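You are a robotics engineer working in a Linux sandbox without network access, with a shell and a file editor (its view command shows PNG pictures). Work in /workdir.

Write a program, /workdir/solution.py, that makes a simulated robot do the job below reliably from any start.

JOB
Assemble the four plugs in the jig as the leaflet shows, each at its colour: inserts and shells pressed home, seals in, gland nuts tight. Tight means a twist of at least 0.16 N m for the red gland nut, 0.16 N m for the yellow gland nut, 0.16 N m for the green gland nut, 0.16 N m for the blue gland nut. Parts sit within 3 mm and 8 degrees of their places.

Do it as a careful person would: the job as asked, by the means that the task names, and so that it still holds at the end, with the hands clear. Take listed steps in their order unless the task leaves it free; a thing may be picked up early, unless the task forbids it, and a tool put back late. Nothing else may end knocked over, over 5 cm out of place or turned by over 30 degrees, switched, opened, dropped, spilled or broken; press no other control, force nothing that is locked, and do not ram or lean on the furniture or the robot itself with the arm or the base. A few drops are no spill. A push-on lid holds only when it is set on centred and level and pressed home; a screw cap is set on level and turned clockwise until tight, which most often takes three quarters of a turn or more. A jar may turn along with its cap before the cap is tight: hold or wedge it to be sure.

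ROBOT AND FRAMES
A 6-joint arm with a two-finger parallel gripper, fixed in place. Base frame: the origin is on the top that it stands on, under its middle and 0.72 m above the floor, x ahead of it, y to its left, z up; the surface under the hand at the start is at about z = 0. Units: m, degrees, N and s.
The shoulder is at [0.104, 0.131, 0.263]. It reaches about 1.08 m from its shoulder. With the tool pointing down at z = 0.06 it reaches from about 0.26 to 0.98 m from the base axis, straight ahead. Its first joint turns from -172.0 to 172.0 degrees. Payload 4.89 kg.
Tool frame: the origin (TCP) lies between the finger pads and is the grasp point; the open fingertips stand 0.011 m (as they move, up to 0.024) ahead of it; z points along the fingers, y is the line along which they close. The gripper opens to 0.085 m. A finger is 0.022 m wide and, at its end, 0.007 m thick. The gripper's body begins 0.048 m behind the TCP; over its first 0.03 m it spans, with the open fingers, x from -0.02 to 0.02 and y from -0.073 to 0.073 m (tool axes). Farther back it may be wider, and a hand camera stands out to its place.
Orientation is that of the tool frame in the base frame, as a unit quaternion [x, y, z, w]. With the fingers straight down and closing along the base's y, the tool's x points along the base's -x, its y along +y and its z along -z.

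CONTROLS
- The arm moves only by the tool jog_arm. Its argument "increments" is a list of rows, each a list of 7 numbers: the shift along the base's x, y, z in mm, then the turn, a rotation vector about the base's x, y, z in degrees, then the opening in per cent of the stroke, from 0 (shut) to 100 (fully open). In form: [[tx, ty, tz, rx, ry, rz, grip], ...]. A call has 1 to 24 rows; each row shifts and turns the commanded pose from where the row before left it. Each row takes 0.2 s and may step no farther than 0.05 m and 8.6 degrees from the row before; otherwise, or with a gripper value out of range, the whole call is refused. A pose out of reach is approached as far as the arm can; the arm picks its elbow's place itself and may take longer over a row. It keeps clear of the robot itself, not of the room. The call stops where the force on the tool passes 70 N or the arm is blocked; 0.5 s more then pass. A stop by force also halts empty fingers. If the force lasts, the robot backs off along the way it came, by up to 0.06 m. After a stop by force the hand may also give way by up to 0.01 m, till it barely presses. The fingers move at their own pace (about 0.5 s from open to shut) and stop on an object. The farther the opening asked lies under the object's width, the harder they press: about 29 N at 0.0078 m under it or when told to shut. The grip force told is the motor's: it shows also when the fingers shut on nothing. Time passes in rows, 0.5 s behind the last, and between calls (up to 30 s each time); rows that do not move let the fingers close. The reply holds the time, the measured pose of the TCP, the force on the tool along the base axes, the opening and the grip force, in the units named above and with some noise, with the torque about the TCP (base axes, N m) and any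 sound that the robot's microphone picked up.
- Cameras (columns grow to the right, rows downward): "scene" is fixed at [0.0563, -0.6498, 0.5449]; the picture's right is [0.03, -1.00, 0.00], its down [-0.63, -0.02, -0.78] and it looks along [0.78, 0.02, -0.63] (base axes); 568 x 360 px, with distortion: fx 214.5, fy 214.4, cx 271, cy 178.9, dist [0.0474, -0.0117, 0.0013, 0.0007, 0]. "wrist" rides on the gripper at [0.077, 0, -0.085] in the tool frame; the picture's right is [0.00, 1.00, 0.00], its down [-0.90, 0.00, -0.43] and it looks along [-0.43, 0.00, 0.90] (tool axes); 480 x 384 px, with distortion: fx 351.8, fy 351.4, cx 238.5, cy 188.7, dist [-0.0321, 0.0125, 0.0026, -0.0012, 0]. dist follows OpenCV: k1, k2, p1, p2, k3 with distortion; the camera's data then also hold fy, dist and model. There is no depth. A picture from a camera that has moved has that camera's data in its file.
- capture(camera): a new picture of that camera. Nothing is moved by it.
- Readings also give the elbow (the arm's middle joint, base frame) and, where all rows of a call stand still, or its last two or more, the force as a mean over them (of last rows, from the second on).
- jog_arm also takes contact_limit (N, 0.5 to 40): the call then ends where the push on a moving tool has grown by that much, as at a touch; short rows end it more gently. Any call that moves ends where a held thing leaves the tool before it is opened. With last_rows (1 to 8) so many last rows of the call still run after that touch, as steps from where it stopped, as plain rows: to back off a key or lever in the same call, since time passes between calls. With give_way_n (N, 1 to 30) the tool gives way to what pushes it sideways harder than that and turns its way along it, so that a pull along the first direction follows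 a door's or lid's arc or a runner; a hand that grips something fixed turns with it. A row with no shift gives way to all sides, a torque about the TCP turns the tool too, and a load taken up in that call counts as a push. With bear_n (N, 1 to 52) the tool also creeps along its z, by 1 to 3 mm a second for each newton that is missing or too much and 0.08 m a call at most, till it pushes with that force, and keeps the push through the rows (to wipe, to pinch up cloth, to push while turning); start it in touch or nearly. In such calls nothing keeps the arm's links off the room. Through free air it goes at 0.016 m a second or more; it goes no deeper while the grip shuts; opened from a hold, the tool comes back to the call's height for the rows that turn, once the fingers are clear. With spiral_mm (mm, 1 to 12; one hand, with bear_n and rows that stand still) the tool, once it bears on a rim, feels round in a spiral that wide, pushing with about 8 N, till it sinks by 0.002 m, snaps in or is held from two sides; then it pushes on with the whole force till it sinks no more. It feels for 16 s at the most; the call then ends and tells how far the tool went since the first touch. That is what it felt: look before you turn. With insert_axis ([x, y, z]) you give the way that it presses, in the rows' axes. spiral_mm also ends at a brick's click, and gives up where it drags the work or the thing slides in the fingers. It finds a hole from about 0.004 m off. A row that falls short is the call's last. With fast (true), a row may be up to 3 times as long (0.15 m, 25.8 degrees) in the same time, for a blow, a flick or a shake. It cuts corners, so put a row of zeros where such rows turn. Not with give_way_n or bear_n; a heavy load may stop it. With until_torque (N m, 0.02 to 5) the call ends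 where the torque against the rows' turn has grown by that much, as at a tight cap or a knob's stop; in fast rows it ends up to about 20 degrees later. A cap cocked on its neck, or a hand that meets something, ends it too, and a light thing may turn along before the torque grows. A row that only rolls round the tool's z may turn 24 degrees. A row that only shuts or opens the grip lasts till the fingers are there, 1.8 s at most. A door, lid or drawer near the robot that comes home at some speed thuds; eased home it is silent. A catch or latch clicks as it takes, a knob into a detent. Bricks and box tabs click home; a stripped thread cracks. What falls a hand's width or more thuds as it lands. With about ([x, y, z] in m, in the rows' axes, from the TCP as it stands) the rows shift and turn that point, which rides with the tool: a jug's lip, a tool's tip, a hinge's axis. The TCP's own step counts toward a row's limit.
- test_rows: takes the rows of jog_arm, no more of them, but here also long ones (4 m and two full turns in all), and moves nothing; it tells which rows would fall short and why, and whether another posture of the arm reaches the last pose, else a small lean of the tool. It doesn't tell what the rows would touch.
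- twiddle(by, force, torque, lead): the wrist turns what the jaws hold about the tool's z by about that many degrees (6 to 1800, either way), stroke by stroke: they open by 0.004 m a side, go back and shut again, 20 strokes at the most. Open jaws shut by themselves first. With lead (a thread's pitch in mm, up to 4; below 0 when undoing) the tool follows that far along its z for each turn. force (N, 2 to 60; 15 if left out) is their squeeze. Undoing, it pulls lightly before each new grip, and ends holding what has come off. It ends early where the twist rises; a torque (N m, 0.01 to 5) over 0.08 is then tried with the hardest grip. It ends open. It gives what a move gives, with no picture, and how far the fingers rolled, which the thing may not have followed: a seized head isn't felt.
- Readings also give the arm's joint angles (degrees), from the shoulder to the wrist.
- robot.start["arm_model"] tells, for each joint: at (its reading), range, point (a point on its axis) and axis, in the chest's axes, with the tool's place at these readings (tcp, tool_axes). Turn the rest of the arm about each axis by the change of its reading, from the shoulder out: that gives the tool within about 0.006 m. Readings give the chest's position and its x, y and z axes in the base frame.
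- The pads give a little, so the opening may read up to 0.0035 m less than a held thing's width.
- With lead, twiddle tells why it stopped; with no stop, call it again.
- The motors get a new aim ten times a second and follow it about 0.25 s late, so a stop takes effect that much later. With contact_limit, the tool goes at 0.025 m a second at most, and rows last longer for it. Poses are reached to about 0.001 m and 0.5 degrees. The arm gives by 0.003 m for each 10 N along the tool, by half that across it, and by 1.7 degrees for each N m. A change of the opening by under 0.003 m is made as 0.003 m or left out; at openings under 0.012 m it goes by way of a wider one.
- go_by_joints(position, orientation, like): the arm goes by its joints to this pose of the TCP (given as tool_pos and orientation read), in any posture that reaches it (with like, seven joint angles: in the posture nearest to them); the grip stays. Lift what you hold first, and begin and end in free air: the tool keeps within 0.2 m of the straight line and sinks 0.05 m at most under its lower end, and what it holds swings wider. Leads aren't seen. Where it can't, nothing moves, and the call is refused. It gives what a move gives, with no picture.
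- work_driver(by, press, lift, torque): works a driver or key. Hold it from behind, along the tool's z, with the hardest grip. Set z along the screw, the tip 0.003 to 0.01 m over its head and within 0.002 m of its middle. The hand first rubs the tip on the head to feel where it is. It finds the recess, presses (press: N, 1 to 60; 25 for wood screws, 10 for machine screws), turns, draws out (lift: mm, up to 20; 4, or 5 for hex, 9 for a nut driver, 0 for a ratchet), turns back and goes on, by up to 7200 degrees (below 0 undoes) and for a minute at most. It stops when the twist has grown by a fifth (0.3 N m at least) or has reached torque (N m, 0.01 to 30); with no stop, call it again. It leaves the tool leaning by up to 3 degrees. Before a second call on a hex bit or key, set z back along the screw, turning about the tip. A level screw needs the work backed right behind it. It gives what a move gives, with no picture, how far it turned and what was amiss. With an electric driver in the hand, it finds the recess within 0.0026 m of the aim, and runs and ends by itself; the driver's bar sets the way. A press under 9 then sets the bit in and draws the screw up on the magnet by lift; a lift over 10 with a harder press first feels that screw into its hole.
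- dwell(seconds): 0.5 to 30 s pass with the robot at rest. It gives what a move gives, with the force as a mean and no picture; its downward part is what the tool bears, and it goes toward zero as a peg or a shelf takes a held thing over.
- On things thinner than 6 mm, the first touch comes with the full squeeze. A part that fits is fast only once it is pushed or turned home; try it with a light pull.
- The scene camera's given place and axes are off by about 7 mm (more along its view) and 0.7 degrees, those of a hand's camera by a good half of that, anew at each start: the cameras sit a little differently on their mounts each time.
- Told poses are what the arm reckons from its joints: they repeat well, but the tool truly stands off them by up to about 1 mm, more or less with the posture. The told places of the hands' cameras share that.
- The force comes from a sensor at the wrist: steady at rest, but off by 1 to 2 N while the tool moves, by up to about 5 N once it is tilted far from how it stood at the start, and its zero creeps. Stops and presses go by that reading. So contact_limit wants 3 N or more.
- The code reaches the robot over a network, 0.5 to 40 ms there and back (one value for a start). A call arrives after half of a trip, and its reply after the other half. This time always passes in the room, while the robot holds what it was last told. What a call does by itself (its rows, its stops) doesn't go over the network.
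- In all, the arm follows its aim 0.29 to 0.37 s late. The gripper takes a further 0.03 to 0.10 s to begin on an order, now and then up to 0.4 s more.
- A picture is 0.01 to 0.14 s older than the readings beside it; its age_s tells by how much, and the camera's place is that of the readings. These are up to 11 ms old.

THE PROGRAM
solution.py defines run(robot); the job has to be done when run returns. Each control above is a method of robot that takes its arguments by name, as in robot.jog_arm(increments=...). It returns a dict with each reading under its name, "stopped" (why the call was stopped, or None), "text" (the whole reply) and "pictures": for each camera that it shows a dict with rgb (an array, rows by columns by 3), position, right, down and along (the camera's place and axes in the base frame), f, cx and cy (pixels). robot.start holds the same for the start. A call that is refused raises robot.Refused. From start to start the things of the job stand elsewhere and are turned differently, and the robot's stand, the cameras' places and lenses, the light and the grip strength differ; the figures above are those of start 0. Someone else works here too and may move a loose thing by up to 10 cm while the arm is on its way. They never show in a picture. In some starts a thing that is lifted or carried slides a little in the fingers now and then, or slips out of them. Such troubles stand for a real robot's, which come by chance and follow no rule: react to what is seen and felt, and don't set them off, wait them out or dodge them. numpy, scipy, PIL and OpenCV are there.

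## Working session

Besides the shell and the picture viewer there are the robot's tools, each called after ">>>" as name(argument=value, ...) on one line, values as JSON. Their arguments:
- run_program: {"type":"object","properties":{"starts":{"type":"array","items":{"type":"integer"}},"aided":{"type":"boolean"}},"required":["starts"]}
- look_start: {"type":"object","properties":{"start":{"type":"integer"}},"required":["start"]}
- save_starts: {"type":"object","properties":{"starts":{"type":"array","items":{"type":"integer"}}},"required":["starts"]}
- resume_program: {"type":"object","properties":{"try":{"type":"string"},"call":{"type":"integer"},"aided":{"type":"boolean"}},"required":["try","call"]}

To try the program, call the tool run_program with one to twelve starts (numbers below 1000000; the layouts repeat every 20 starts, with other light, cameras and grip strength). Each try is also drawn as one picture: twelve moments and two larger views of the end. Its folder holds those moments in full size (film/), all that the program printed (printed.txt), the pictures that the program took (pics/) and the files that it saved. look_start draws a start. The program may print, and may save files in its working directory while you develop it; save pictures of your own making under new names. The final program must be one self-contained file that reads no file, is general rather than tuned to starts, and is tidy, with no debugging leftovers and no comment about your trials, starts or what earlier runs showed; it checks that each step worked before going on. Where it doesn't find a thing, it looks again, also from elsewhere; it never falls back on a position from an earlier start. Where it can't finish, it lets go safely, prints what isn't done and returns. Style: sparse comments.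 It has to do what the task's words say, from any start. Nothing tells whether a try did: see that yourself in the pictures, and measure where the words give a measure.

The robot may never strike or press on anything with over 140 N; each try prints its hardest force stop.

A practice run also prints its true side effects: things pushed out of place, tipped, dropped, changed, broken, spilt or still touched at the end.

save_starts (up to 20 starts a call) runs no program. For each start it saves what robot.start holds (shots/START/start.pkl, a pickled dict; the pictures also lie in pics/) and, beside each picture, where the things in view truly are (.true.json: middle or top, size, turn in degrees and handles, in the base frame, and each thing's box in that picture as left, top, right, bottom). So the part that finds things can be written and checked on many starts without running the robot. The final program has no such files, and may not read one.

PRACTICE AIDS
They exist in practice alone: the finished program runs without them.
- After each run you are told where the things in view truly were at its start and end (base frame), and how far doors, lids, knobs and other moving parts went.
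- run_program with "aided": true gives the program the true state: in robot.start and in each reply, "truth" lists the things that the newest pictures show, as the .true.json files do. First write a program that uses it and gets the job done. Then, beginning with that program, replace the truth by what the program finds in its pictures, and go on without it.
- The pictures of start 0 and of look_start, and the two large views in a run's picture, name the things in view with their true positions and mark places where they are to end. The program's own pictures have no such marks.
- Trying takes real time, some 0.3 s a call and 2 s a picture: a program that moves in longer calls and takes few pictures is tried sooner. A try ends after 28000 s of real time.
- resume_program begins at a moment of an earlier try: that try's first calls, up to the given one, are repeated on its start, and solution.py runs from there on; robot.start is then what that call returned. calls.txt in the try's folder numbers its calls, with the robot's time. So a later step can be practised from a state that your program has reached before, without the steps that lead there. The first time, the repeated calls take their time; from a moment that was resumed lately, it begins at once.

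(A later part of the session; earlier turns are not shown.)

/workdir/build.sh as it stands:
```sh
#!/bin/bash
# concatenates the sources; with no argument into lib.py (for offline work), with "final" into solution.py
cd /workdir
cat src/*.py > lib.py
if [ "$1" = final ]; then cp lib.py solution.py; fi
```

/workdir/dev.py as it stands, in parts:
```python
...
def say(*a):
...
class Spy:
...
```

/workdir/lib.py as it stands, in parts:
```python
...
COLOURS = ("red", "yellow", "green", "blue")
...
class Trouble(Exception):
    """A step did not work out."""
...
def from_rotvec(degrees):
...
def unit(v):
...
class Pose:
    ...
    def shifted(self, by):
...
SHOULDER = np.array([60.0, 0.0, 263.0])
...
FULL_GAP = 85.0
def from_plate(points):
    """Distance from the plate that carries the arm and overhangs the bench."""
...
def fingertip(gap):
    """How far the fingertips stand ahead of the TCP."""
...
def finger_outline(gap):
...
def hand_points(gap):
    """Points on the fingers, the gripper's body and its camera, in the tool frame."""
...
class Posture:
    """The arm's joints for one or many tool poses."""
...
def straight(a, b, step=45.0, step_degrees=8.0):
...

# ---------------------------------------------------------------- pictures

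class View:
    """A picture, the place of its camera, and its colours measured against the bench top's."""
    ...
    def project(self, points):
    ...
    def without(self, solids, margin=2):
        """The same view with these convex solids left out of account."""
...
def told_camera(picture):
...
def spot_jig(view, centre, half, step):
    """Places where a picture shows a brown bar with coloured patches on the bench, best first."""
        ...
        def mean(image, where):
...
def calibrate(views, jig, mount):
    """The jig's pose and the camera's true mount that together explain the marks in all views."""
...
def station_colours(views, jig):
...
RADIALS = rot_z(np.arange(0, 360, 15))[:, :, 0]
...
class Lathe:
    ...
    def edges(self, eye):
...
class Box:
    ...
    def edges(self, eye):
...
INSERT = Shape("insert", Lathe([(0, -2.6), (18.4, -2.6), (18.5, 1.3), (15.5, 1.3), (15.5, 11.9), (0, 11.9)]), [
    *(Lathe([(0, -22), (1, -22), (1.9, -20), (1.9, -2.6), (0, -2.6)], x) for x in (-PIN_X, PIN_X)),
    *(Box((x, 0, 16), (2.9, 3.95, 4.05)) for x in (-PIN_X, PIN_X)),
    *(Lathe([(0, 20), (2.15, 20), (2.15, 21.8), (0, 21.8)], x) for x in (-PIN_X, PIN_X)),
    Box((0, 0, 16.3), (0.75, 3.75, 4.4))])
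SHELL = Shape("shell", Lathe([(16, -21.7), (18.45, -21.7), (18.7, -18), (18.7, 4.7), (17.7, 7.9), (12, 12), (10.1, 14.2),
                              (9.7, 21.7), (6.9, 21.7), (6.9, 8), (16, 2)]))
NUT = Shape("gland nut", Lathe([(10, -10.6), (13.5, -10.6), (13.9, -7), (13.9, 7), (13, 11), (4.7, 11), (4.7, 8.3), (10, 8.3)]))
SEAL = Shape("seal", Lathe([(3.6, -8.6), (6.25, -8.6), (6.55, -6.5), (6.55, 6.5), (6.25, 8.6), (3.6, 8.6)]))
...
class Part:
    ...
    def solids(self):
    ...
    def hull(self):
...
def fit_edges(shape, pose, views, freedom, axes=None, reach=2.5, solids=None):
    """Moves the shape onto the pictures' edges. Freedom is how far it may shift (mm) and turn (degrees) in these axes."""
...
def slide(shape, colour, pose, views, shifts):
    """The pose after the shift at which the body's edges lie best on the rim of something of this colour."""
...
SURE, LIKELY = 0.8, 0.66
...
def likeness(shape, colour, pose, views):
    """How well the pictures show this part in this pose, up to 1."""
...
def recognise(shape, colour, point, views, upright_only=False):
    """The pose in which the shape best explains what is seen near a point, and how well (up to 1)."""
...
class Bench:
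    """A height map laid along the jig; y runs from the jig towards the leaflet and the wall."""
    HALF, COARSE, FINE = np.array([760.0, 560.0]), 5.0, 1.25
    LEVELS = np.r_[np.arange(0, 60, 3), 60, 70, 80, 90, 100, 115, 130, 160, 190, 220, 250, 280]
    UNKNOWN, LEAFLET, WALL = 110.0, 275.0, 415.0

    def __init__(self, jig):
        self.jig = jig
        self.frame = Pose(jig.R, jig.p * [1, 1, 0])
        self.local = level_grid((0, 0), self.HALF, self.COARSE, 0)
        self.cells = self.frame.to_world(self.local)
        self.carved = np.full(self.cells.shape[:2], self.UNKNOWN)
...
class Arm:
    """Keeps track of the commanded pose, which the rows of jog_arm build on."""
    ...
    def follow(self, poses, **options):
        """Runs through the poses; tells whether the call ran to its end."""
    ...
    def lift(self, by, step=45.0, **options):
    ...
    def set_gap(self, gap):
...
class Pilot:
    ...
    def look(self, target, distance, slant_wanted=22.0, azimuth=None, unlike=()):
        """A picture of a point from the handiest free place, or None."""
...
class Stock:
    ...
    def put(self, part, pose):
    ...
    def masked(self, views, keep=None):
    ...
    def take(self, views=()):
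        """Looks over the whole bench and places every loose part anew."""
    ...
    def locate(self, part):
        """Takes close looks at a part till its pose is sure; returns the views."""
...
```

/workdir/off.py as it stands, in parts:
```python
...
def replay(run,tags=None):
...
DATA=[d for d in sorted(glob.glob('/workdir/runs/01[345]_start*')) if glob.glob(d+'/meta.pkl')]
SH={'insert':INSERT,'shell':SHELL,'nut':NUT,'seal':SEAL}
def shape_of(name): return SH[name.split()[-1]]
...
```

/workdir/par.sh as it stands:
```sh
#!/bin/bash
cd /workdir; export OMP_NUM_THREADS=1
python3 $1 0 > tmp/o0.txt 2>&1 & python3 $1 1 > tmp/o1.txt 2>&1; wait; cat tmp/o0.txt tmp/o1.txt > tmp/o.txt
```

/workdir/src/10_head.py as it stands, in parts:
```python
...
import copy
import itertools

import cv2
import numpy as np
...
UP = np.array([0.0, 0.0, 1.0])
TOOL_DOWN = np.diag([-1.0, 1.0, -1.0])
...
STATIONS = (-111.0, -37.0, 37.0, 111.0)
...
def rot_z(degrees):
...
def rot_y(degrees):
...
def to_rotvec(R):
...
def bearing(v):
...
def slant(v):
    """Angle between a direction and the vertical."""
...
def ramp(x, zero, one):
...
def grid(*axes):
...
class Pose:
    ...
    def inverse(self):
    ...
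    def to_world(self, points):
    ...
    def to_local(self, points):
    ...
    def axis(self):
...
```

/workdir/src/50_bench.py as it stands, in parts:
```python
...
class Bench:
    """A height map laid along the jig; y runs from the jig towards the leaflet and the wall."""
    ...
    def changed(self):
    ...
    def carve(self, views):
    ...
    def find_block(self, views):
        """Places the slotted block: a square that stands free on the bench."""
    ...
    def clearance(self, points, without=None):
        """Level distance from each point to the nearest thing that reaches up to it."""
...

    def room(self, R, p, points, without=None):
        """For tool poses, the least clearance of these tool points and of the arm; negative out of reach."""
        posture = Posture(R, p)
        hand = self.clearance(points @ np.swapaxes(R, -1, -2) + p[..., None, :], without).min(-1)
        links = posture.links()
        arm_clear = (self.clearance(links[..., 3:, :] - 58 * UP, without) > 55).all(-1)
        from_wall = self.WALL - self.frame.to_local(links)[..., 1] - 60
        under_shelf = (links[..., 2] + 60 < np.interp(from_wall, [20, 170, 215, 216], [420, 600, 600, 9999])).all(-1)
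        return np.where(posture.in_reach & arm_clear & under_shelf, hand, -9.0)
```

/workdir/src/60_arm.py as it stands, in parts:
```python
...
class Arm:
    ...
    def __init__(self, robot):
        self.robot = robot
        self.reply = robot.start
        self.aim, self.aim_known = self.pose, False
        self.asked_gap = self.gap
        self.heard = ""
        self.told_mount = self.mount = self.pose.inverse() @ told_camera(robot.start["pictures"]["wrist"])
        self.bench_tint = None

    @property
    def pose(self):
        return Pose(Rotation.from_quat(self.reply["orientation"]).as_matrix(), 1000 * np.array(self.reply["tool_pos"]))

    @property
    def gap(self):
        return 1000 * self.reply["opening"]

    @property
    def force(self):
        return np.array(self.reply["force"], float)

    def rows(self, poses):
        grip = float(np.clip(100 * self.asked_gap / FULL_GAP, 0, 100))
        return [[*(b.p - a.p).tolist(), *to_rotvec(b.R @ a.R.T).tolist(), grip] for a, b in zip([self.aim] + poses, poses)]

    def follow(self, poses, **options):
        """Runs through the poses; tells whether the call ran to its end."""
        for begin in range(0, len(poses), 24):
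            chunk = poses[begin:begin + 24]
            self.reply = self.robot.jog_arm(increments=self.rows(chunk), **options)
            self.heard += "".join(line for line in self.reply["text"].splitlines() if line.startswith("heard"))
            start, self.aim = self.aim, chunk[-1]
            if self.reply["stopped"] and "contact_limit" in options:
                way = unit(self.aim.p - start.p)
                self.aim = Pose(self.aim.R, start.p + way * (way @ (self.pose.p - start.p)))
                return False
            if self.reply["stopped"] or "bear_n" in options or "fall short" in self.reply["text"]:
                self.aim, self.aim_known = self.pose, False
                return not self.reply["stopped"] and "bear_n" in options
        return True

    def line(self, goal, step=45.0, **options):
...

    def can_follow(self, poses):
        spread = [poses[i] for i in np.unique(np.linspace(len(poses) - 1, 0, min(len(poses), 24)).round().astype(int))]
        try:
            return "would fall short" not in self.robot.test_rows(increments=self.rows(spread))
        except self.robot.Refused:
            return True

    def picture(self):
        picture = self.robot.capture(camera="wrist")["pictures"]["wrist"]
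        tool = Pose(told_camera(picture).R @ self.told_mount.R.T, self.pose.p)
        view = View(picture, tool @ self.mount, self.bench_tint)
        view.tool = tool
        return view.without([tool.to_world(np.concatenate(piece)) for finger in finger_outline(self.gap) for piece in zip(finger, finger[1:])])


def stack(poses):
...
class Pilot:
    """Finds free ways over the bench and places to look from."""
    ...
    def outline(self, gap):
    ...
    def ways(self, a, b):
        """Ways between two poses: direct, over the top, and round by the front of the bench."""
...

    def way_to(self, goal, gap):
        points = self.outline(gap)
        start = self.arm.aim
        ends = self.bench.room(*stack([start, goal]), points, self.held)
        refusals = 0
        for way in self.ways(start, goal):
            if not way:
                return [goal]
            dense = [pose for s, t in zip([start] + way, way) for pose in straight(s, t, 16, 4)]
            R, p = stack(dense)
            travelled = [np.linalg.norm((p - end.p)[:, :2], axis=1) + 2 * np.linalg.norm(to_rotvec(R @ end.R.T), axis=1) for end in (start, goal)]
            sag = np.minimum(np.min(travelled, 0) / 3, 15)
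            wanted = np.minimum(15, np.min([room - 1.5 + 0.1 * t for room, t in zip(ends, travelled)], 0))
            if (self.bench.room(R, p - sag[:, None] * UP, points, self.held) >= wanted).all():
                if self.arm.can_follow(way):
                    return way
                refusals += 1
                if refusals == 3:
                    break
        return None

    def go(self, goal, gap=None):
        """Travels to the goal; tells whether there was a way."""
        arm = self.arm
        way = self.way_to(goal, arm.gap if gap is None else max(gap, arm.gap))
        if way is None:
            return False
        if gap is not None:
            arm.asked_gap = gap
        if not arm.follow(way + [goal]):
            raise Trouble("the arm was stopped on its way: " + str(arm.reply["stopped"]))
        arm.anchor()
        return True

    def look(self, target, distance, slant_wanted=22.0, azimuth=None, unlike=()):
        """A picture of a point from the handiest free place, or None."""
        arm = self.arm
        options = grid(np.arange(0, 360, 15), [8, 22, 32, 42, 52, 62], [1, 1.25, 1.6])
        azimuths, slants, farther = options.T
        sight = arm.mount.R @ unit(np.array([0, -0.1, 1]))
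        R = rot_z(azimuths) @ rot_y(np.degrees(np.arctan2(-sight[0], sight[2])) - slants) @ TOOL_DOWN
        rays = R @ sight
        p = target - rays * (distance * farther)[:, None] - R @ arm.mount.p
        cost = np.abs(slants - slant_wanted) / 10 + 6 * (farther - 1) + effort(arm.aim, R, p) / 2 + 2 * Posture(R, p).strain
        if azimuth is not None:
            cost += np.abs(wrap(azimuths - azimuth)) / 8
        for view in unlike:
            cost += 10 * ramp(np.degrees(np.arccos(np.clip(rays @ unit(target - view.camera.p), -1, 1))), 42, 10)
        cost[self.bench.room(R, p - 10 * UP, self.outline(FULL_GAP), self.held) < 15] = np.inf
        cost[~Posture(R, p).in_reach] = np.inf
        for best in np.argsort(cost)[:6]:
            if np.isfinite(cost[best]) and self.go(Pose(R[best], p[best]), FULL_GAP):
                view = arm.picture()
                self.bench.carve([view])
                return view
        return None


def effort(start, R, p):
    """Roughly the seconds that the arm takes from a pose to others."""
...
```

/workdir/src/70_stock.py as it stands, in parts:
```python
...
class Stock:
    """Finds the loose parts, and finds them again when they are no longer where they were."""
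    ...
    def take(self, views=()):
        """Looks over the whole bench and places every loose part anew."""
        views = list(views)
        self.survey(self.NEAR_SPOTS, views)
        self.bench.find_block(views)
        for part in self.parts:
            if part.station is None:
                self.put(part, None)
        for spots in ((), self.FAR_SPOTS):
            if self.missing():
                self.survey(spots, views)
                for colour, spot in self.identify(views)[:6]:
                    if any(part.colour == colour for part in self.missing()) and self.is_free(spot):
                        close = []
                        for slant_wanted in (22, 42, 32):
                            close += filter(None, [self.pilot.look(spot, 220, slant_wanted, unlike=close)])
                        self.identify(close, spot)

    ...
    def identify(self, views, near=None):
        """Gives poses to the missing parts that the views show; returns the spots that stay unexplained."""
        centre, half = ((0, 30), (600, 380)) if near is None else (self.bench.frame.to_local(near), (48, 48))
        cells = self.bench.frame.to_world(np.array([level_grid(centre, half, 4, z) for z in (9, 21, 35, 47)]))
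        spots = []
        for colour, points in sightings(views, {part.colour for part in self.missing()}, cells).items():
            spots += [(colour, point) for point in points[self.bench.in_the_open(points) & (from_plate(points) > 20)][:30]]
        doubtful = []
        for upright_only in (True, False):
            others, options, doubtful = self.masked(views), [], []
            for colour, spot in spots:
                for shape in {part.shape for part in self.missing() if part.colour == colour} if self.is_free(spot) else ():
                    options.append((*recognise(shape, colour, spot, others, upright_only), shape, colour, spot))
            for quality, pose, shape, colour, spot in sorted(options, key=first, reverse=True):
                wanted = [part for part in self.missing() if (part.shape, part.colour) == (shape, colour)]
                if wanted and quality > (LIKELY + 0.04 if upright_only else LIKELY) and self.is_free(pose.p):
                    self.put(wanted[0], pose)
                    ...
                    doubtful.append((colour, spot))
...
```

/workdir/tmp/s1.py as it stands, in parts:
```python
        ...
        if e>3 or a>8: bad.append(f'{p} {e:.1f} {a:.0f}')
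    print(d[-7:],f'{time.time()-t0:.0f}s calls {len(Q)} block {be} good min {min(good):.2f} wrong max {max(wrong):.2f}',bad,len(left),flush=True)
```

```bash
cd /workdir; python3 - <<'E'
s=open('/workdir/src/70_stock.py').read()
s=s.replace("quality > (LIKELY + 0.04 if upright_only else LIKELY)","quality > (0.72 if upright_only or near is None else LIKELY)").replace("self.identify(views)[:6]","self.identify(views)[:8]")
open('/workdir/src/70_stock.py','w').write(s)

s=open('/workdir/src/60_arm.py').read()
a=s.index("    def way_to(self"); b=s.index("    def go(self")
s=s[:a]+'''    def way_to(self, goal, gap):
        points = self.outline(gap)
        start = self.arm.aim
        ends = self.bench.room(*stack([start, goal]), points)
        tight, refusals = [], 0
        for way in self.ways(start, goal):
            if not way:
                return [goal]
            R, p = stack([pose for s, t in zip([start] + way, way) for pose in straight(s, t, 16, 4)])
            travelled = [np.linalg.norm((p - end.p)[:, :2], axis=1) + 2 * np.linalg.norm(to_rotvec(R @ end.R.T), axis=1) for end in (start, goal)]
            room = self.bench.room(R, p - np.minimum(np.min(travelled, 0) / 5, 12)[:, None] * UP, points)
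            allowed = np.min([end - 1.5 + 0.1 * t for end, t in zip(ends, travelled)], 0)
            if (room >= np.minimum(allowed, 15)).all():
                if self.arm.can_follow(way):
                    return way
                refusals += 1
                if refusals == 3:
                    return None
            elif (room >= np.minimum(allowed, 5)).all():
                tight.append(way)
        return next((way for way in tight[:3] if self.arm.can_follow(way)), None)

'''+s[b:]
s=s.replace('''        self.heard = ""\n''','''        self.heard = []\n''')
s=s.replace('''            self.heard += "".join(line for line in self.reply["text"].splitlines() if line.startswith("heard"))\n''',
'''            self.heard += re.findall("snap|pop", "".join(re.findall("heard:.*", self.reply["text"])))\n''')
s=s.replace("self.outline(FULL_GAP), self.held) < 15]","self.outline(FULL_GAP)) < 15]")
s=s.replace('''    def can_follow(self, poses):
''','''    def can_follow(self, poses):
''')
s=s.replace('''    def picture(self):''','''    def picture(self, mask_fingers=True):''')
s=s.replace('''        return view.without([tool.to_world(np.concatenate(piece)) for finger in finger_outline(self.gap) for piece in zip(finger, finger[1:])])''',
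'''        fingers = finger_outline(self.gap) if mask_fingers else []
        return view.without([tool.to_world(np.concatenate(piece)) for finger in fingers for piece in zip(finger, finger[1:])])''')
s=s.replace('''    def rows(self, poses):''','''    @property
    def twist(self):
        return self.reply["wrist_torque"][2]

    def rows(self, poses):''')
open('/workdir/src/60_arm.py','w').write(s)
s=open('/workdir/src/10_head.py').read()
s=s.replace("import itertools\n","import itertools\nimport re\n")
open('/workdir/src/10_head.py','w').write(s)
E
cat > src/75_grasp.py <<'E'


# ---------------------------------------------------------------- choosing grasps

# Where the pads take a part: (height on its axis, width there, offset across the pad, depth behind the fingertip, cost).
HOLDS = {
    INSERT: [(7.5, 31, 0, 4.2, 0), (8, 31, 7, 3, 0.6), (8, 31, -7, 3, 0.6), (-0.6, 37, 0, 6, 0.8), (-0.6, 37, 5, 4.5, 1.1), (-0.6, 37, -5, 4.5, 1.1)],
    SHELL: [(-7, 37.4, 0, 6, 0), (-2, 37.4, 0, 6, 0.2)],
    SEAL: [(4.5, 13, 0, 3, 0), (0, 13, 0, 4, 0.1), (1, 13, 6, 3.5, 0.4), (1, 13, -6, 3.5, 0.4), (0, 13, 8, 2.5, 1), (0, 13, -8, 2.5, 1)],
    NUT: [(0, 27.8, 0, 6, 0), (2, 27.8, 0, 4, 0.2), (0, 27.8, 6, 5, 0.5), (0, 27.8, -6, 5, 0.5)]}
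RESTING_TILTS = {INSERT: (49, 106, 142), SHELL: (0, 90), SEAL: (0, 90), NUT: (0, 90)}
HOME_HEIGHT = {INSERT: 3.0, SHELL: 26.5, SEAL: 49.5, NUT: 50.7}
NUT_START = 57.0
FINGER_PLAY = 6.0
REGRASP_COST = 6.0


class Grasps:
    """Tool poses in a part's frame, closing across its axis."""

    def __init__(self, shape, pose):
        up = pose.R[2]
        phase = bearing(up) if slant(up) > 20 else 0.0
        spin, lean, index = grid(phase + np.arange(0, 360, 15), np.arange(-170, 181, 10), range(len(HOLDS[shape]))).T
        height, width, across, depth, cost = np.array(HOLDS[shape], float)[index.astype(int)].T
        R = rot_z(spin) @ rot_y(lean) @ TOOL_DOWN
        contact = np.c_[across, 0 * across, fingertip(width) - depth]
        p = height[:, None] * UP - (R @ contact[..., None])[..., 0]
        keep = np.ones(len(R), bool)
        if shape is INSERT:
            corners = (grid([-11, 11], [0], [0, -30]) + fingertip(31) * UP) @ R.transpose(0, 2, 1) + p[:, None]
            keep = (width > 31) | (corners[..., 2].min(1) > 2.4)
        self.R, self.p, self.width, self.contact = R[keep], p[keep], width[keep], contact[keep]
        self.plain = ((lean == 0) & (index == 0))[keep]
        self.cost = cost[keep] + 0.3 * ~self.plain


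class Planner:
    """Plans how a part gets to its station, by way of rests on the bench where one grasp will not do."""

    def __init__(self, bench, part, station):
        self.bench, self.part = bench, part
        shape = part.shape
        self.grasps = grasps = Grasps(shape, part.pose)
        if shape is INSERT:
            homes = [(spin, rise) for spin in (0, 180) for rise in (1, 5, 9)]
        else:
            homes = [(spin, NUT_START - HOME_HEIGHT[NUT] if shape is NUT else 0) for spin in range(0, 360, 15)]
        self.places = [station @ Pose(rot_z(spin), (HOME_HEIGHT[shape] + rise) * UP) for spin, rise in homes]
        self.values = np.array([0.1 * rise * (shape is INSERT) for _, rise in homes])
        self.homes = len(homes)
        self.pick_costs = self.costs([part.pose], grasps.R, grasps.p, grasps.width)[0] + grasps.cost
        usable = grasps.plain | (shape is INSERT)
        self.put_costs = np.full((self.homes, len(usable)), np.inf)
        self.put_costs[:, usable] = self.costs(self.places, grasps.R[usable], grasps.p[usable], grasps.width[usable])
        if self.totals().min() > REGRASP_COST:
            self.add_rests()

    def costs(self, places, R, p, widths):
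        """How awkward each grasp is at each place; infinite where the hand does not fit."""
        place_R, place_p = stack(places)
        tool_R, tool_p = place_R[:, None] @ R, p @ place_R.transpose(0, 2, 1) + place_p[:, None]
        tilt, incline = slant(-tool_R[..., 2]), np.abs(90 - slant(tool_R[..., 1]))
        costs = np.full(tilt.shape, np.inf)
        for width in np.unique(widths):
            chosen = np.argwhere((tilt < 72) & (incline < 26) & (widths == width))
            for i, j in (batch.T for batch in np.array_split(chosen, len(chosen) // 1500 + 1) if len(batch)):
                room = self.bench.room(tool_R[i, j], tool_p[i, j], hand_points(width + FINGER_PLAY), self.part)
                posture = Posture(tool_R[i, j], tool_p[i, j])
                cost = 2.5 * ramp(room, 7, 1) + (tilt[i, j] / 38) ** 2 + incline[i, j] / 10 + 2 * posture.strain + ramp(np.abs(posture.roll), 155, 170)
                costs[i, j] = np.where(room > 1, cost, np.inf)
        return costs

    def totals(self):
        return self.pick_costs + (self.put_costs + self.values[:, None]).min(0)

    def add_rests(self):
        if len(self.places) > self.homes:
            return
        shape, grasps, spot = self.part.shape, self.grasps, self.bench.work_spot(self.part)
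        rests = []
        for tilt in RESTING_TILTS[shape]:
            rolls = {0: [0], 49: [90, 270], 142: [90, 270]}.get(tilt, range(0, 360, 30))
            for heading, roll in itertools.product(range(0, 360, 30), rolls):
                R = rot_z(heading) @ rot_y(tilt) @ rot_z(roll)
                rests.append(Pose(R, spot - (shape.hull @ R.T)[:, 2].min() * UP))
        costs = self.costs(rests, grasps.R, grasps.p, grasps.width)
        onward = finish = (self.put_costs + self.values[:, None]).min(0)
        for _ in range(3):
            values = REGRASP_COST + (costs + grasps.cost + onward).min(1)
            onward = np.minimum(finish, (costs + values[:, None]).min(0))
        self.places += rests
        self.values, self.put_costs = np.r_[self.values, values], np.r_[self.put_costs, costs]

    def picks(self, hand):
        """Grasps in the order of merit, each unlike those before it: (tool pose, width, contact point)."""
        grasps = self.grasps
        R, p = self.part.pose.R @ grasps.R, self.part.pose.to_world(grasps.p)
        fresh = np.ones(len(R), bool)
        for attempt in range(14):
            if attempt == 6 or not np.isfinite(self.totals()[fresh]).any():
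                self.add_rests()
            totals = np.where(fresh, self.totals() + effort(hand, R, p) / 12, np.inf)
            best = totals.argmin()
            if np.isfinite(totals[best]):
                fresh &= (R * R[best]).sum((1, 2)) < 1 + 2 * np.cos(np.radians(24))
                yield Pose(R[best], p[best]), grasps.width[best], grasps.contact[best]

    def puts(self, in_hand, width):
        """Places for the part as it now sits in the hand, best first: (pose, whether it is the station)."""
        grasp = in_hand.inverse()
        tried = set()
        for _ in range(2):
            costs = self.costs(self.places, grasp.R[None], grasp.p[None], np.array([width]))[:, 0] + self.values
            if self.part.shape is not INSERT and slant(-grasp.axis) > 6:
                costs[:self.homes] = np.inf
            if self.part.shape is NUT:
                costs[:self.homes] += [Posture(tool.R, tool.p).roll / 100 + 2 for tool in (home @ grasp for home in self.places[:self.homes])]
            for best in [i for i in np.argsort(costs) if i not in tried and np.isfinite(costs[i])][:6]:
                tried.add(best)
                yield self.places[best], best < self.homes
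            self.add_rests()
E
python3 - <<'E'
s=open('/workdir/src/50_bench.py').read()
s=s.replace('''    def room(self''','''    def work_spot(self, without):
        """A free and handy place in front of the jig."""
        spots = self.frame.to_world(grid(np.arange(-200, 201, 20), np.arange(-240, -90, 20), [0]))
        around = np.concatenate([RADIALS * radius + height * UP for radius, height in ((0, 2), (50, 2), (100, 20), (160, 50))])
        free = np.minimum(self.clearance(spots[:, None] + around, without), 30).mean(1)
        free += np.minimum(self.clearance(spots + 2 * UP, without), 50)
        return spots[np.argmax(free - np.abs(np.linalg.norm((spots - SHOULDER)[:, :2], axis=1) - 520) / 60)]

    def room(self''')
open('/workdir/src/50_bench.py','w').write(s)
E
./build.sh; cat > tmp/g1.py <<'E'
import sys; sys.path.insert(0,'/workdir')
from off import *
for d in DATA[int(sys.argv[1])::2]:
    meta,V=replay(d); b=Bench(Pose(*meta['jig'])); b.carve(V); b.find_block(V[:15]); st=Stock(Pilot(None,b)); out=[]; t0=time.time()
    T=[t for t in meta['T'].values() if t['name'].split()[-1] in SH]
    for p in st.parts:
        t=next((t for t in T if shape_of(t['name']) is p.shape and (p.shape is SEAL or t['name'].startswith(p.colour))),None)
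        if t is None: continue
        T.remove(t); c=np.array(t['centre'])*1000; p.pose=Pose(rot_z(t['yaw']),c)
        if t['tilt']>1: p.pose=recognise(p.shape,p.colour,c,V)[1]
    for k,p in enumerate(st.parts):
        if p.pose is None: continue
        station=b.jig@Pose(np.eye(3),[STATIONS[k%4],0,0]); b.changed(); pl=Planner(b,p,station); tot=pl.totals().min()
        g=next(pl.picks(V[0].tool),None)
        if g is None: out.append(f'{p}: NONE')
        else:
            tool,w,c=g; place,home=next(pl.puts(tool.inverse()@p.pose,w)); t2=place@p.pose.inverse()@tool
            if tot>1.5: out.append(f"{p}({slant(p.pose.axis):.0f}): {tot:.1f} w{w:.0f} {slant(-tool.axis):.0f}>{slant(-t2.axis):.0f} {'home' if home else round(slant(place.axis))}")
        p.pose=station@Pose(np.eye(3),HOME_HEIGHT[p.shape]*UP); p.station=1
    print(d[-7:],f'{time.time()-t0:.0f}s',b.frame.to_local(b.work_spot(None))[:2].round(),'; '.join(out),flush=True)
E
./par.sh tmp/g1.py; cat tmp/o.txt | cut -c1-420
```

```text
_start0 24s [ -40. -200.] red shell(0): 7.4 w37 20>20 0; yellow shell(0): 9.2 w37 30>30 0; seal: NONE; seal: NONE; seal: NONE; seal: NONE
start11 32s [-100. -200.] red insert(106): 10.2 w31 26>31 49; red shell(0): 10.3 w37 50>50 0; yellow shell(0): 7.0 w37 10>10 0; blue shell(0): 7.0 w37 10>10 0; seal: NONE; seal: NONE; seal: NONE; seal: NONE; red gland nut(0): 6.5 w28 10>10 0
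start13 27s [ -80. -160.] green insert(106): 11.2 w31 16>42 49; yellow shell(0): 2.4 w37 0>0 home; seal: NONE; seal: NONE; seal: NONE; seal: NONE
start15 28s [-120. -200.] blue insert(143): 14.5 w37 13>24 106; red shell(0): 9.7 w37 40>40 0; seal: NONE; seal: NONE; seal: NONE; seal: NONE
_start5 25s [-100. -200.] yellow insert(0): 1.6 w31 20>20 home; red shell(0): 2.1 w37 0>0 home; yellow shell(0): 7.3 w37 10>10 0; blue shell(0): 7.1 w37 10>10 0; seal: NONE; seal: NONE; seal: NONE; seal: NONE
_start9 31s [ -80. -160.] green insert(143): 12.8 w37 33>61 49; blue insert(142): 14.2 w37 22>14 106; red shell(0): 1.8 w37 0>0 home; green shell(0): 2.0 w37 0>0 home; seal: NONE; seal: NONE; seal: NONE; seal: NONE
start16 22s [-120. -160.] yellow shell(0): 7.5 w37 20>20 0; seal: NONE; seal: NONE; seal: NONE; seal: NONE
start18 27s [  40. -200.] yellow insert(0): 1.6 w31 20>20 home; blue insert(142): 14.9 w37 8>44 106; red shell(0): 7.4 w37 20>20 0; seal: NONE; seal: NONE; seal: NONE; seal: NONE; red gland nut(0): 6.7 w28 20>20 0
_start3 25s [ -80. -160.] yellow insert(0): 1.6 w31 20>20 home; seal: NONE; seal: NONE; seal: NONE; seal: NONE
_start6 20s [ -80. -160.] red shell(0): 1.8 w37 0>0 home; yellow shell(0): 8.2 w37 30>30 0; seal: NONE; seal: NONE; seal: NONE; seal: NONE
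_start1 41s [-100. -160.] red insert(143): 14.1 w37 3>34 106; red shell(0): 7.7 w37 20>20 0; yellow shell(0): 7.0 w37 10>10 0; green shell(0): 7.5 w37 20>20 0; seal: NONE; seal: NONE; seal: NONE; seal: NONE; red gland nut(0): 6.9 w28 20>20 0
start12 25s [ -80. -160.] yellow insert(0): 1.6 w31 20>20 home; yellow shell(0): 7.4 w37 20>20 0; seal: NONE; seal: NONE; seal: NONE; seal: NONE; blue gland nut(0): 6.5 w28 10>10 0
start14 23s [ -80. -160.] red shell(0): 8.3 w37 30>30 0; yellow shell(0): 2.2 w37 0>0 home; seal: NONE; seal: NONE; seal: NONE; seal: NONE
start19 24s [-160. -160.] red shell(0): 8.1 w37 30>30 0; yellow shell(0): 7.4 w37 20>20 0; seal: NONE; seal: NONE; seal: NONE; seal: NONE
_start8 25s [ -40. -200.] red insert(142): 18.0 w37 22>54 106; seal: NONE; seal: NONE; seal: NONE; seal: NONE
start10 23s [ -60. -180.] yellow shell(0): 7.4 w37 20>20 0; seal: NONE; seal: NONE; seal: NONE; seal: NONE
start17 21s [-100. -160.] yellow shell(0): 7.4 w37 20>20 0; seal: NONE; seal: NONE; seal: NONE; seal: NONE
_start2 27s [   0. -160.] yellow insert(0): 1.8 w31 20>20 home; blue insert(106): 13.6 w31 22>45 49; yellow shell(0): 7.0 w37 10>10 0; seal: NONE; seal: NONE; seal: NONE; seal: NONE; green gland nut(0): 6.9 w28 20>20 0
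_start4 20s [-140. -180.] red shell(0): 9.1 w37 40>40 0; yellow shell(0): 8.1 w37 30>30 0; seal: NONE; seal: NONE; seal: NONE; seal: NONE
_start7 22s [-100. -200.] yellow insert(0): 1.6 w31 20>20 home; yellow shell(0): 8.1 w37 30>30 0; seal: NONE; seal: NONE; seal: NONE; seal: NONE; blue gland nut(0): 6.5 w28 10>10 0
```

```bash
cd /workdir; sed -i 's/LEVELS = np.r_\[np.arange(0, 60, 3), 60, 70, 80, 90, 100/LEVELS = np.r_[np.arange(0, 91, 3), 100/' src/50_bench.py
cat > src/80_handling.py <<'E'


# ---------------------------------------------------------------- handling one part

STIFFNESS = 2.7
SAFE_HEIGHT = 55.0
FULL_SQUEEZE = 9.0


class Handler:
    """Picks a part up, carries it, and sets it down or fits it."""

    def __init__(self, stock):
        self.stock, self.pilot = stock, stock.pilot
        self.arm, self.bench = stock.pilot.arm, stock.bench
        self.width, self.contact = 0.0, np.zeros(3)

    def way_out(self, tool, part, gap, height):
        """The pose above a grasp from which the hand comes in and to which it takes the part; None if there is no room."""
        lowest = tool.to_world(hand_points(gap))[:, 2].min()
        points = np.r_[hand_points(gap), tool.to_local(part.hull()[::4] + 3 * UP)]
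        upward = unit(UP - tool.R[:, 1] * tool.R[2, 1])
        for way in (upward, unit(upward - tool.axis), -tool.axis):
            above = tool.shifted(way * max(height - lowest, 25) / way[2])
            R, p = stack(straight(tool, above, 6))
            if self.bench.room(R, p, hand_points(gap), part).min() > 1 and from_plate(points @ tool.R.T + p[:, None]).min() > 2:
                return above
        return None

    def opening_for(self, tool, part, width):
        room = self.bench.room(tool.R, tool.p, hand_points(width + FINGER_PLAY), part)
        return width + FINGER_PLAY + 2 * np.clip(room - 3, 0, 3)

    def pick(self, part, planner, views):
        arm, pilot = self.arm, self.pilot
        for tool, self.width, self.contact in planner.picks(arm.aim):
            gap = self.opening_for(tool, part, self.width)
            above = self.way_out(tool, part, gap, max(SAFE_HEIGHT, part.hull()[:, 2].max() + 10))
            if above and pilot.go(above, gap) and arm.can_follow(straight(above, tool, 10)):
                break
        else:
            raise Trouble(f"found no way to take the {part}")
        view, = self.stock.masked([arm.picture()], part)
        if likeness(part.shape, part.colour, part.pose, [view]) < 0.55:
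            self.stock.put(part, part.pose)
            raise Trouble(f"the {part} has moved")
        if not arm.line(tool, 10, contact_limit=6):
            arm.line(above, 15)
            raise Trouble(f"the fingers met something on the way to the {part}")
        arm.set_gap(self.width - FULL_SQUEEZE)
        if not self.is_holding():
            arm.set_gap(gap)
            arm.line(above, 15)
            raise Trouble(f"the fingers did not close on the {part}")
        in_hand = tool.inverse() @ part.pose
        square = from_rotvec(np.degrees(np.cross(in_hand.axis, unit(in_hand.axis * [1, 0, 1]))))
        pilot.held, pilot.in_hand = part, Pose(square @ in_hand.R, (self.contact + square @ (in_hand.p - self.contact)) * [1, 0, 1])
        self.stock.put(part, None)
        if not arm.line(above, 12):
            raise Trouble(f"could not lift the {part}")

    def is_holding(self):
        return self.width - 3 < self.arm.gap < self.width + 2

    def check_hold(self):
        """Looks at the part in the fingers; tells how far it has slid."""
        part, before = self.pilot.held, self.pilot.in_hand
        if not self.is_holding():
            raise Trouble(f"the {part} slipped out")
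        view = self.arm.picture(mask_fingers=False)
        tool, shape = view.tool, part.shape

        def fitted(pose, freedom):
            pose = fit_edges(shape, pose, [view], freedom, tool.R, 1.0)
            if shape is INSERT:
                pose = fit_edges(shape, pose, [view], [0, 0, 0, 0, 0, 4], pose.R, 1.0, shape.solids[1:])
            return likeness(shape, part.colour, pose, [view]), pose

        results = [fitted(tool @ before, [0.3, 0.15, 0.5, 0, 0.5, 0])]
        if results[0][0] < SURE or np.linalg.norm(tool.to_local(results[0][1].p) - before.p) > 0.8:
            shifts = grid(np.arange(-6, 7), [0], np.arange(-8, 15)) @ tool.R.T
            for swing_by in (0, -8, 8, -16, 16, -26, 26):
                R = rot_y(swing_by)
                pose = tool @ Pose(R @ before.R, self.contact + R @ (before.p - self.contact))
                quality, pose = fitted(slide(shape, part.colour, pose, [view], shifts), [2, 0.15, 3, 0, 5, 0])
                results.append((quality - 0.02, pose))
        quality, pose = max(results, key=first)
        self.debug = (view, pose, [round(r[0], 2) for r in results])
        if quality < 0.55:
            raise Trouble(f"cannot tell how the {part} sits in the fingers")
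        self.pilot.in_hand = tool.inverse() @ pose
        return np.abs(self.pilot.in_hand.to_world(shape.hull) - before.to_world(shape.hull)).max()

    def carry(self, planner):
        """Brings the part over its next place; returns the tool's pose there and whether that is the station."""
        arm, pilot, part = self.arm, self.pilot, self.pilot.held
        self.check_hold()
        for _ in range(4):
            for place, is_home in planner.puts(pilot.in_hand, self.width):
                tool = place @ pilot.in_hand.inverse()
                drop = place.to_world(part.shape.hull)[:, 2].min()
                above = tool.shifted((APPROACH[part.shape] + 12 if is_home else SAFE_HEIGHT - drop) * UP)
                if pilot.go(above) and arm.can_follow(straight(above, tool, 10)):
                    break
            else:
                raise Trouble(f"found no place for the {part}")
            if self.check_hold() < 2:
                return place, is_home
        raise Trouble(f"the {part} keeps sliding in the fingers")

    def tool_for(self, place):
        """The tool's pose that puts the held part there; nearly upright counts as upright."""
        tool = place @ self.pilot.in_hand.inverse()
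        if slant(-tool.axis) < 1.5:
            R = rot_z(bearing(tool.R[:, 1]) - 90) @ TOOL_DOWN
            tool = Pose(R, place.p - R @ self.pilot.in_hand.p)
        return tool

    def let_go(self, lift):
        arm, pilot, part = self.arm, self.pilot, self.pilot.held
        pose = arm.pose @ pilot.in_hand
        arm.set_gap(self.opening_for(arm.aim, part, self.width))
        pilot.held = None
        self.stock.put(part, pose)
        arm.line(arm.aim.shifted(lift * unit(UP - arm.aim.R[:, 1] * arm.aim.R[2, 1])), 15)

    def set_down(self, place):
        arm = self.arm
        tool = self.tool_for(place)
        if not arm.line(tool.shifted(8 * UP), 15):
            raise Trouble(f"could not lower the {self.pilot.held}")
        arm.line(tool.shifted(-3 * UP), 2, contact_limit=3)
        self.let_go(SAFE_HEIGHT)

    def push(self, most, rest):
        """Presses straight down, step by step, till a snap is heard or the force is reached; then eases off."""
        arm = self.arm
        start, heard = arm.aim, len(arm.heard)
        for _ in range(14):
            load = arm.force - rest
            if "snap" in arm.heard[heard:] or load[2] > most:
                break
            step = np.clip((most + 2 - load[2]) / STIFFNESS, 0.5, 2.5)
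            if not arm.follow([arm.aim.shifted(np.r_[np.clip(load[:2] / 5, -0.7, 0.7), -step])] * 2):
                raise Trouble("the push was stopped")
        load = arm.force - rest
        arm.follow([Pose(start.R, np.r_[start.p[:2], arm.aim.p[2] + max(load[2] - 1, 0) / STIFFNESS])] * 2)
        return "snap" in arm.heard[heard:]

    def fit(self, place):
        """Lowers the held part onto its plug and lets go; tells whether it snapped home."""
        arm, part = self.arm, self.pilot.held
        shape, tool = part.shape, self.tool_for(place)
        entry = APPROACH[shape] - (place.p[2] - self.bench.jig.p[2] - HOME_HEIGHT[shape]) * (shape is INSERT)
        if not arm.follow(straight(arm.aim, tool.shifted((entry + 3) * UP), 15) + [tool.shifted((entry + 3) * UP)]):
            raise Trouble(f"could not lower the {part}")
        rest, heard = arm.force, len(arm.heard)
        for offset in np.r_[[np.zeros(3)], 1.0 * RADIALS[::4], 2.0 * RADIALS[1::3]]:
            arm.line(tool.shifted(offset + (arm.aim.p[2] - tool.p[2]) * UP))
            arm.line(tool.shifted(offset - OVERRUN[shape] * UP), 3, contact_limit=4)
            short = arm.pose.p[2] - tool.p[2]
            if not self.is_holding():
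                raise Trouble(f"the {part} slipped out")
            if short < SLACK[shape]:
                break
            arm.lift(3)
        else:
            arm.line(tool.shifted((entry + 12) * UP), 15)
            raise Trouble(f"the {part} does not go in")
        if shape in (INSERT, SHELL) and slant(-tool.axis) < 25 and self.width != 37:
            self.push(26, rest)
        return "snap" in arm.heard[heard:]

    def press(self, part):
        """Presses on a part with the shut fingertips; tells whether it snapped, and how high its top then stands."""
        arm = self.arm
        top = part.centre + part.shape.half_height * UP
        spins = bearing(self.bench.jig.R[:, 0]) + np.arange(0, 360, 180 if part.shape is INSERT else 30)
        R = rot_z(spins) @ TOOL_DOWN
        touch = top + fingertip(0) * UP
        if not any(self.pilot.go(Pose(R[i], touch + 18 * UP), 0.0) for i in np.argsort(effort(arm.aim, R, touch))):
            raise Trouble(f"found no way to press the {part}")
        arm.set_gap(0.0)
        rest, above = arm.force, arm.aim
        if arm.line(above.shifted(-24 * UP), 3, contact_limit=4):
            arm.line(above)
            raise Trouble(f"the {part} is not on its plug")
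        snapped = self.push(32, rest)
        height = arm.pose.p[2] - fingertip(0) + (arm.force - rest)[2] / 40
        arm.line(above)
        return snapped, height

    def grip_nut(self, force):
        arm = self.arm
        arm.set_gap(28 - FULL_SQUEEZE * min(1.0, force / self.full_grip) * 0.87)

    def turn_nut(self, axis, degrees, step, **options):
        """Turns the hand clockwise about the nut's axis, following the thread down."""
        start = self.arm.aim
        angles = np.linspace(0, degrees, int(np.ceil(degrees / step)) + 1)[1:]
        return self.arm.follow([Pose(R @ start.R, axis + R @ (start.p - axis) - PITCH * angle / 360 * UP)
                                for R, angle in zip(rot_z(-angles), angles)], **options)


APPROACH = {INSERT: 19.0, SHELL: 22.0, SEAL: 7.5, NUT: 12.0}
OVERRUN = {INSERT: 2.0, SHELL: 1.0, SEAL: 0.0, NUT: 1.0}
SLACK = {INSERT: 5.0, SHELL: 4.0, SEAL: 2.5, NUT: 3.0}
PITCH = 2.0
E
cat > src/90_job.py <<'E'


# ---------------------------------------------------------------- the job

class Job:
    def __init__(self, robot):
        self.robot = robot
        self.arm = Arm(robot)
        self.plugs = {colour: [] for colour in COLOURS}

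    def find_jig(self):
        arm = self.arm
        scene = self.robot.start["pictures"]["scene"]
        guesses = spot_jig(View(scene, told_camera(scene)), (250, -100), 850, 6)
        jig = guesses[0][1]
        self.bench = Bench(jig)
        self.pilot = Pilot(arm, self.bench)
        here = jig.to_local(arm.aim.p)
        if here[1] > 40:
            arm.line(Pose(arm.aim.R, jig.to_world([0.6 * here[0], 40, here[2]])))
        view = self.pilot.look(jig.p, 330, azimuth=bearing(jig.R[:, 1]))
        jig = spot_jig(view, jig.p, 300, 3)[0][1]
        self.bench.jig = jig
        arm.bench_tint = view.bench_tint
        views = [view]
        roll = Posture(arm.aim.R, arm.aim.p).roll
        heading = bearing(-arm.aim.R[:, 0]) + roll
        for roll, slant_wanted in np.array([(-135, 22), (-80, 42), (-45, 22), (45, 22), (90, 42), (135, 22)])[::-1 if roll > 0 else 1]:
            views.append(self.pilot.look(jig.p, 270, slant_wanted, heading - roll))
        views = [view for view in views if view]
        jig, arm.mount = calibrate(views, jig, arm.mount)
        self.bench = self.pilot.bench = Bench(jig)
        self.bench.carve(views)
        self.stations = {colour: jig @ Pose(np.eye(3), [STATIONS[i], 0, 0]) for colour, i in station_colours(views, jig).items()}
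        self.stock = Stock(self.pilot)
        self.handler = Handler(self.stock)
        return views

    def move_on(self, part, colour):
        """Takes a part one stage nearer to its plug; tells whether it is now on it."""
        handler = self.handler
        views = self.stock.locate(part)
        planner = Planner(self.bench, part, self.stations[colour])
        handler.pick(part, planner, views)
        place, is_home = handler.carry(planner)
        if not is_home:
            handler.set_down(place)
            return False
        snapped = handler.fit(place)
        handler.let_go(APPROACH[part.shape] + 15)
        part.station = colour
        self.stock.put(part, Pose(place.R, self.stations[colour].p + HOME_HEIGHT[part.shape] * UP))
        if part.shape in (INSERT, SHELL) and not snapped:
            handler.press(part)
        return True
E
./build.sh
cat > solution.py <<'E'
import sys; sys.path.insert(0,'/workdir')
import lib
from lib import *
from dev import *
def run(robot):
    t0=time.time(); spy=Spy(robot); job=Job(spy); watch(lib,job,spy)
    try:
        views=job.find_jig(); job.stock.take(views)
        for shape in (INSERT,SHELL,SEAL,NUT):
            for part,colour in zip([p for p in job.stock.parts if p.shape is shape],COLOURS):
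                for _ in range(5):
                    if job.move_on(part,colour): break
    except Exception: say(traceback.format_exc())
    say('real',time.time()-t0)
E
cat >> dev.py <<'E'
def short(x):
    import lib
    if isinstance(x,lib.Pose):
        return f"<{x.p[0]:.1f} {x.p[1]:.1f} {x.p[2]:.1f} tilt {lib.slant(x.axis):.1f} x@{lib.bearing(x.R[:,0]):.0f}>"
    if isinstance(x,(float,np.floating)): return f"{x:.2f}"
    if isinstance(x,(lib.Part,str,bool,np.bool_,int)) or x is None: return str(x)
    if isinstance(x,lib.Shape): return x.name
    if isinstance(x,tuple): return '('+', '.join(short(y) for y in x)+')'
    return '.'
def watch(lib,job,spy):
    """Logs entry and exit of the main steps."""
    import cv2,os
    def wrap(owner,name,after=None):
        f=getattr(owner,name,None)
        if f is None: return
        def g(*a,**k):
            spy.tag=name; say('>>',name,*[short(x) for x in a[1:]],'call',spy.n)
            try: r=f(*a,**k)
            except lib.Trouble as e: say('!!',name,e); raise
            finally:
                if after:
                    try: after(*a)
                    except Exception as e: say('   (watch failed)',repr(e))
            if r is not None and short(r)!='.': say('<<',name,short(r))
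            return r
        setattr(owner,name,g)
    def truth_of(part,pose):
        key={'gland nut':'nut'}.get(part.shape.name,part.shape.name)
        ts=[t for t in spy.truth or [] if t['name'].endswith(key) and (key=='seal' or t['name'].startswith(part.colour))]
        if not ts or pose is None: return ''
        t=min(ts,key=lambda t:np.linalg.norm(np.array(t['centre'])*1000-pose.p))
        return f"err {pose.p-np.array(t['centre'])*1000} true tilt {t['tilt']} yaw {t['yaw']}"
    def located(s,part): say('== located',part,short(part.pose),truth_of(part,part.pose))
    def held(s):
        v,pose,q=s.debug; part=s.pilot.held; h=s.pilot.in_hand
        say('== in hand',h.p,f'lean {np.degrees(np.arctan2(h.axis[0],-h.axis[2])):.1f}',[float(x) for x in q],truth_of(part,pose))
        im=np.ascontiguousarray(np.clip(v.rgb[:,:,::-1]*1.2,0,255).astype(np.uint8))
        for p in v.project(pose.to_world(part.shape.edges(pose.to_local(v.camera.p))[0])): cv2.circle(im,(int(p[0]*16),int(p[1]*16)),10,(255,255,255),-1,cv2.LINE_AA,4)
        cv2.imwrite(f'hold_{spy.n:04d}.jpg',im)
    def taken(s,*a):
        for p in s.parts:
            if p.pose is None or lib.slant(p.pose.axis)>10: say('== stock',p,short(p.pose))
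    wrap(lib.Stock,'locate',located); wrap(lib.Stock,'take',taken); wrap(lib.Handler,'check_hold',held)
    for n in('pick','carry','set_down','fit','press','let_go','push','tighten','run_down','wring'): wrap(lib.Handler,n)
    for n in('move_on','recover','inspect','fasten'): wrap(lib.Job,n)
E
```

```text
(no output)
```

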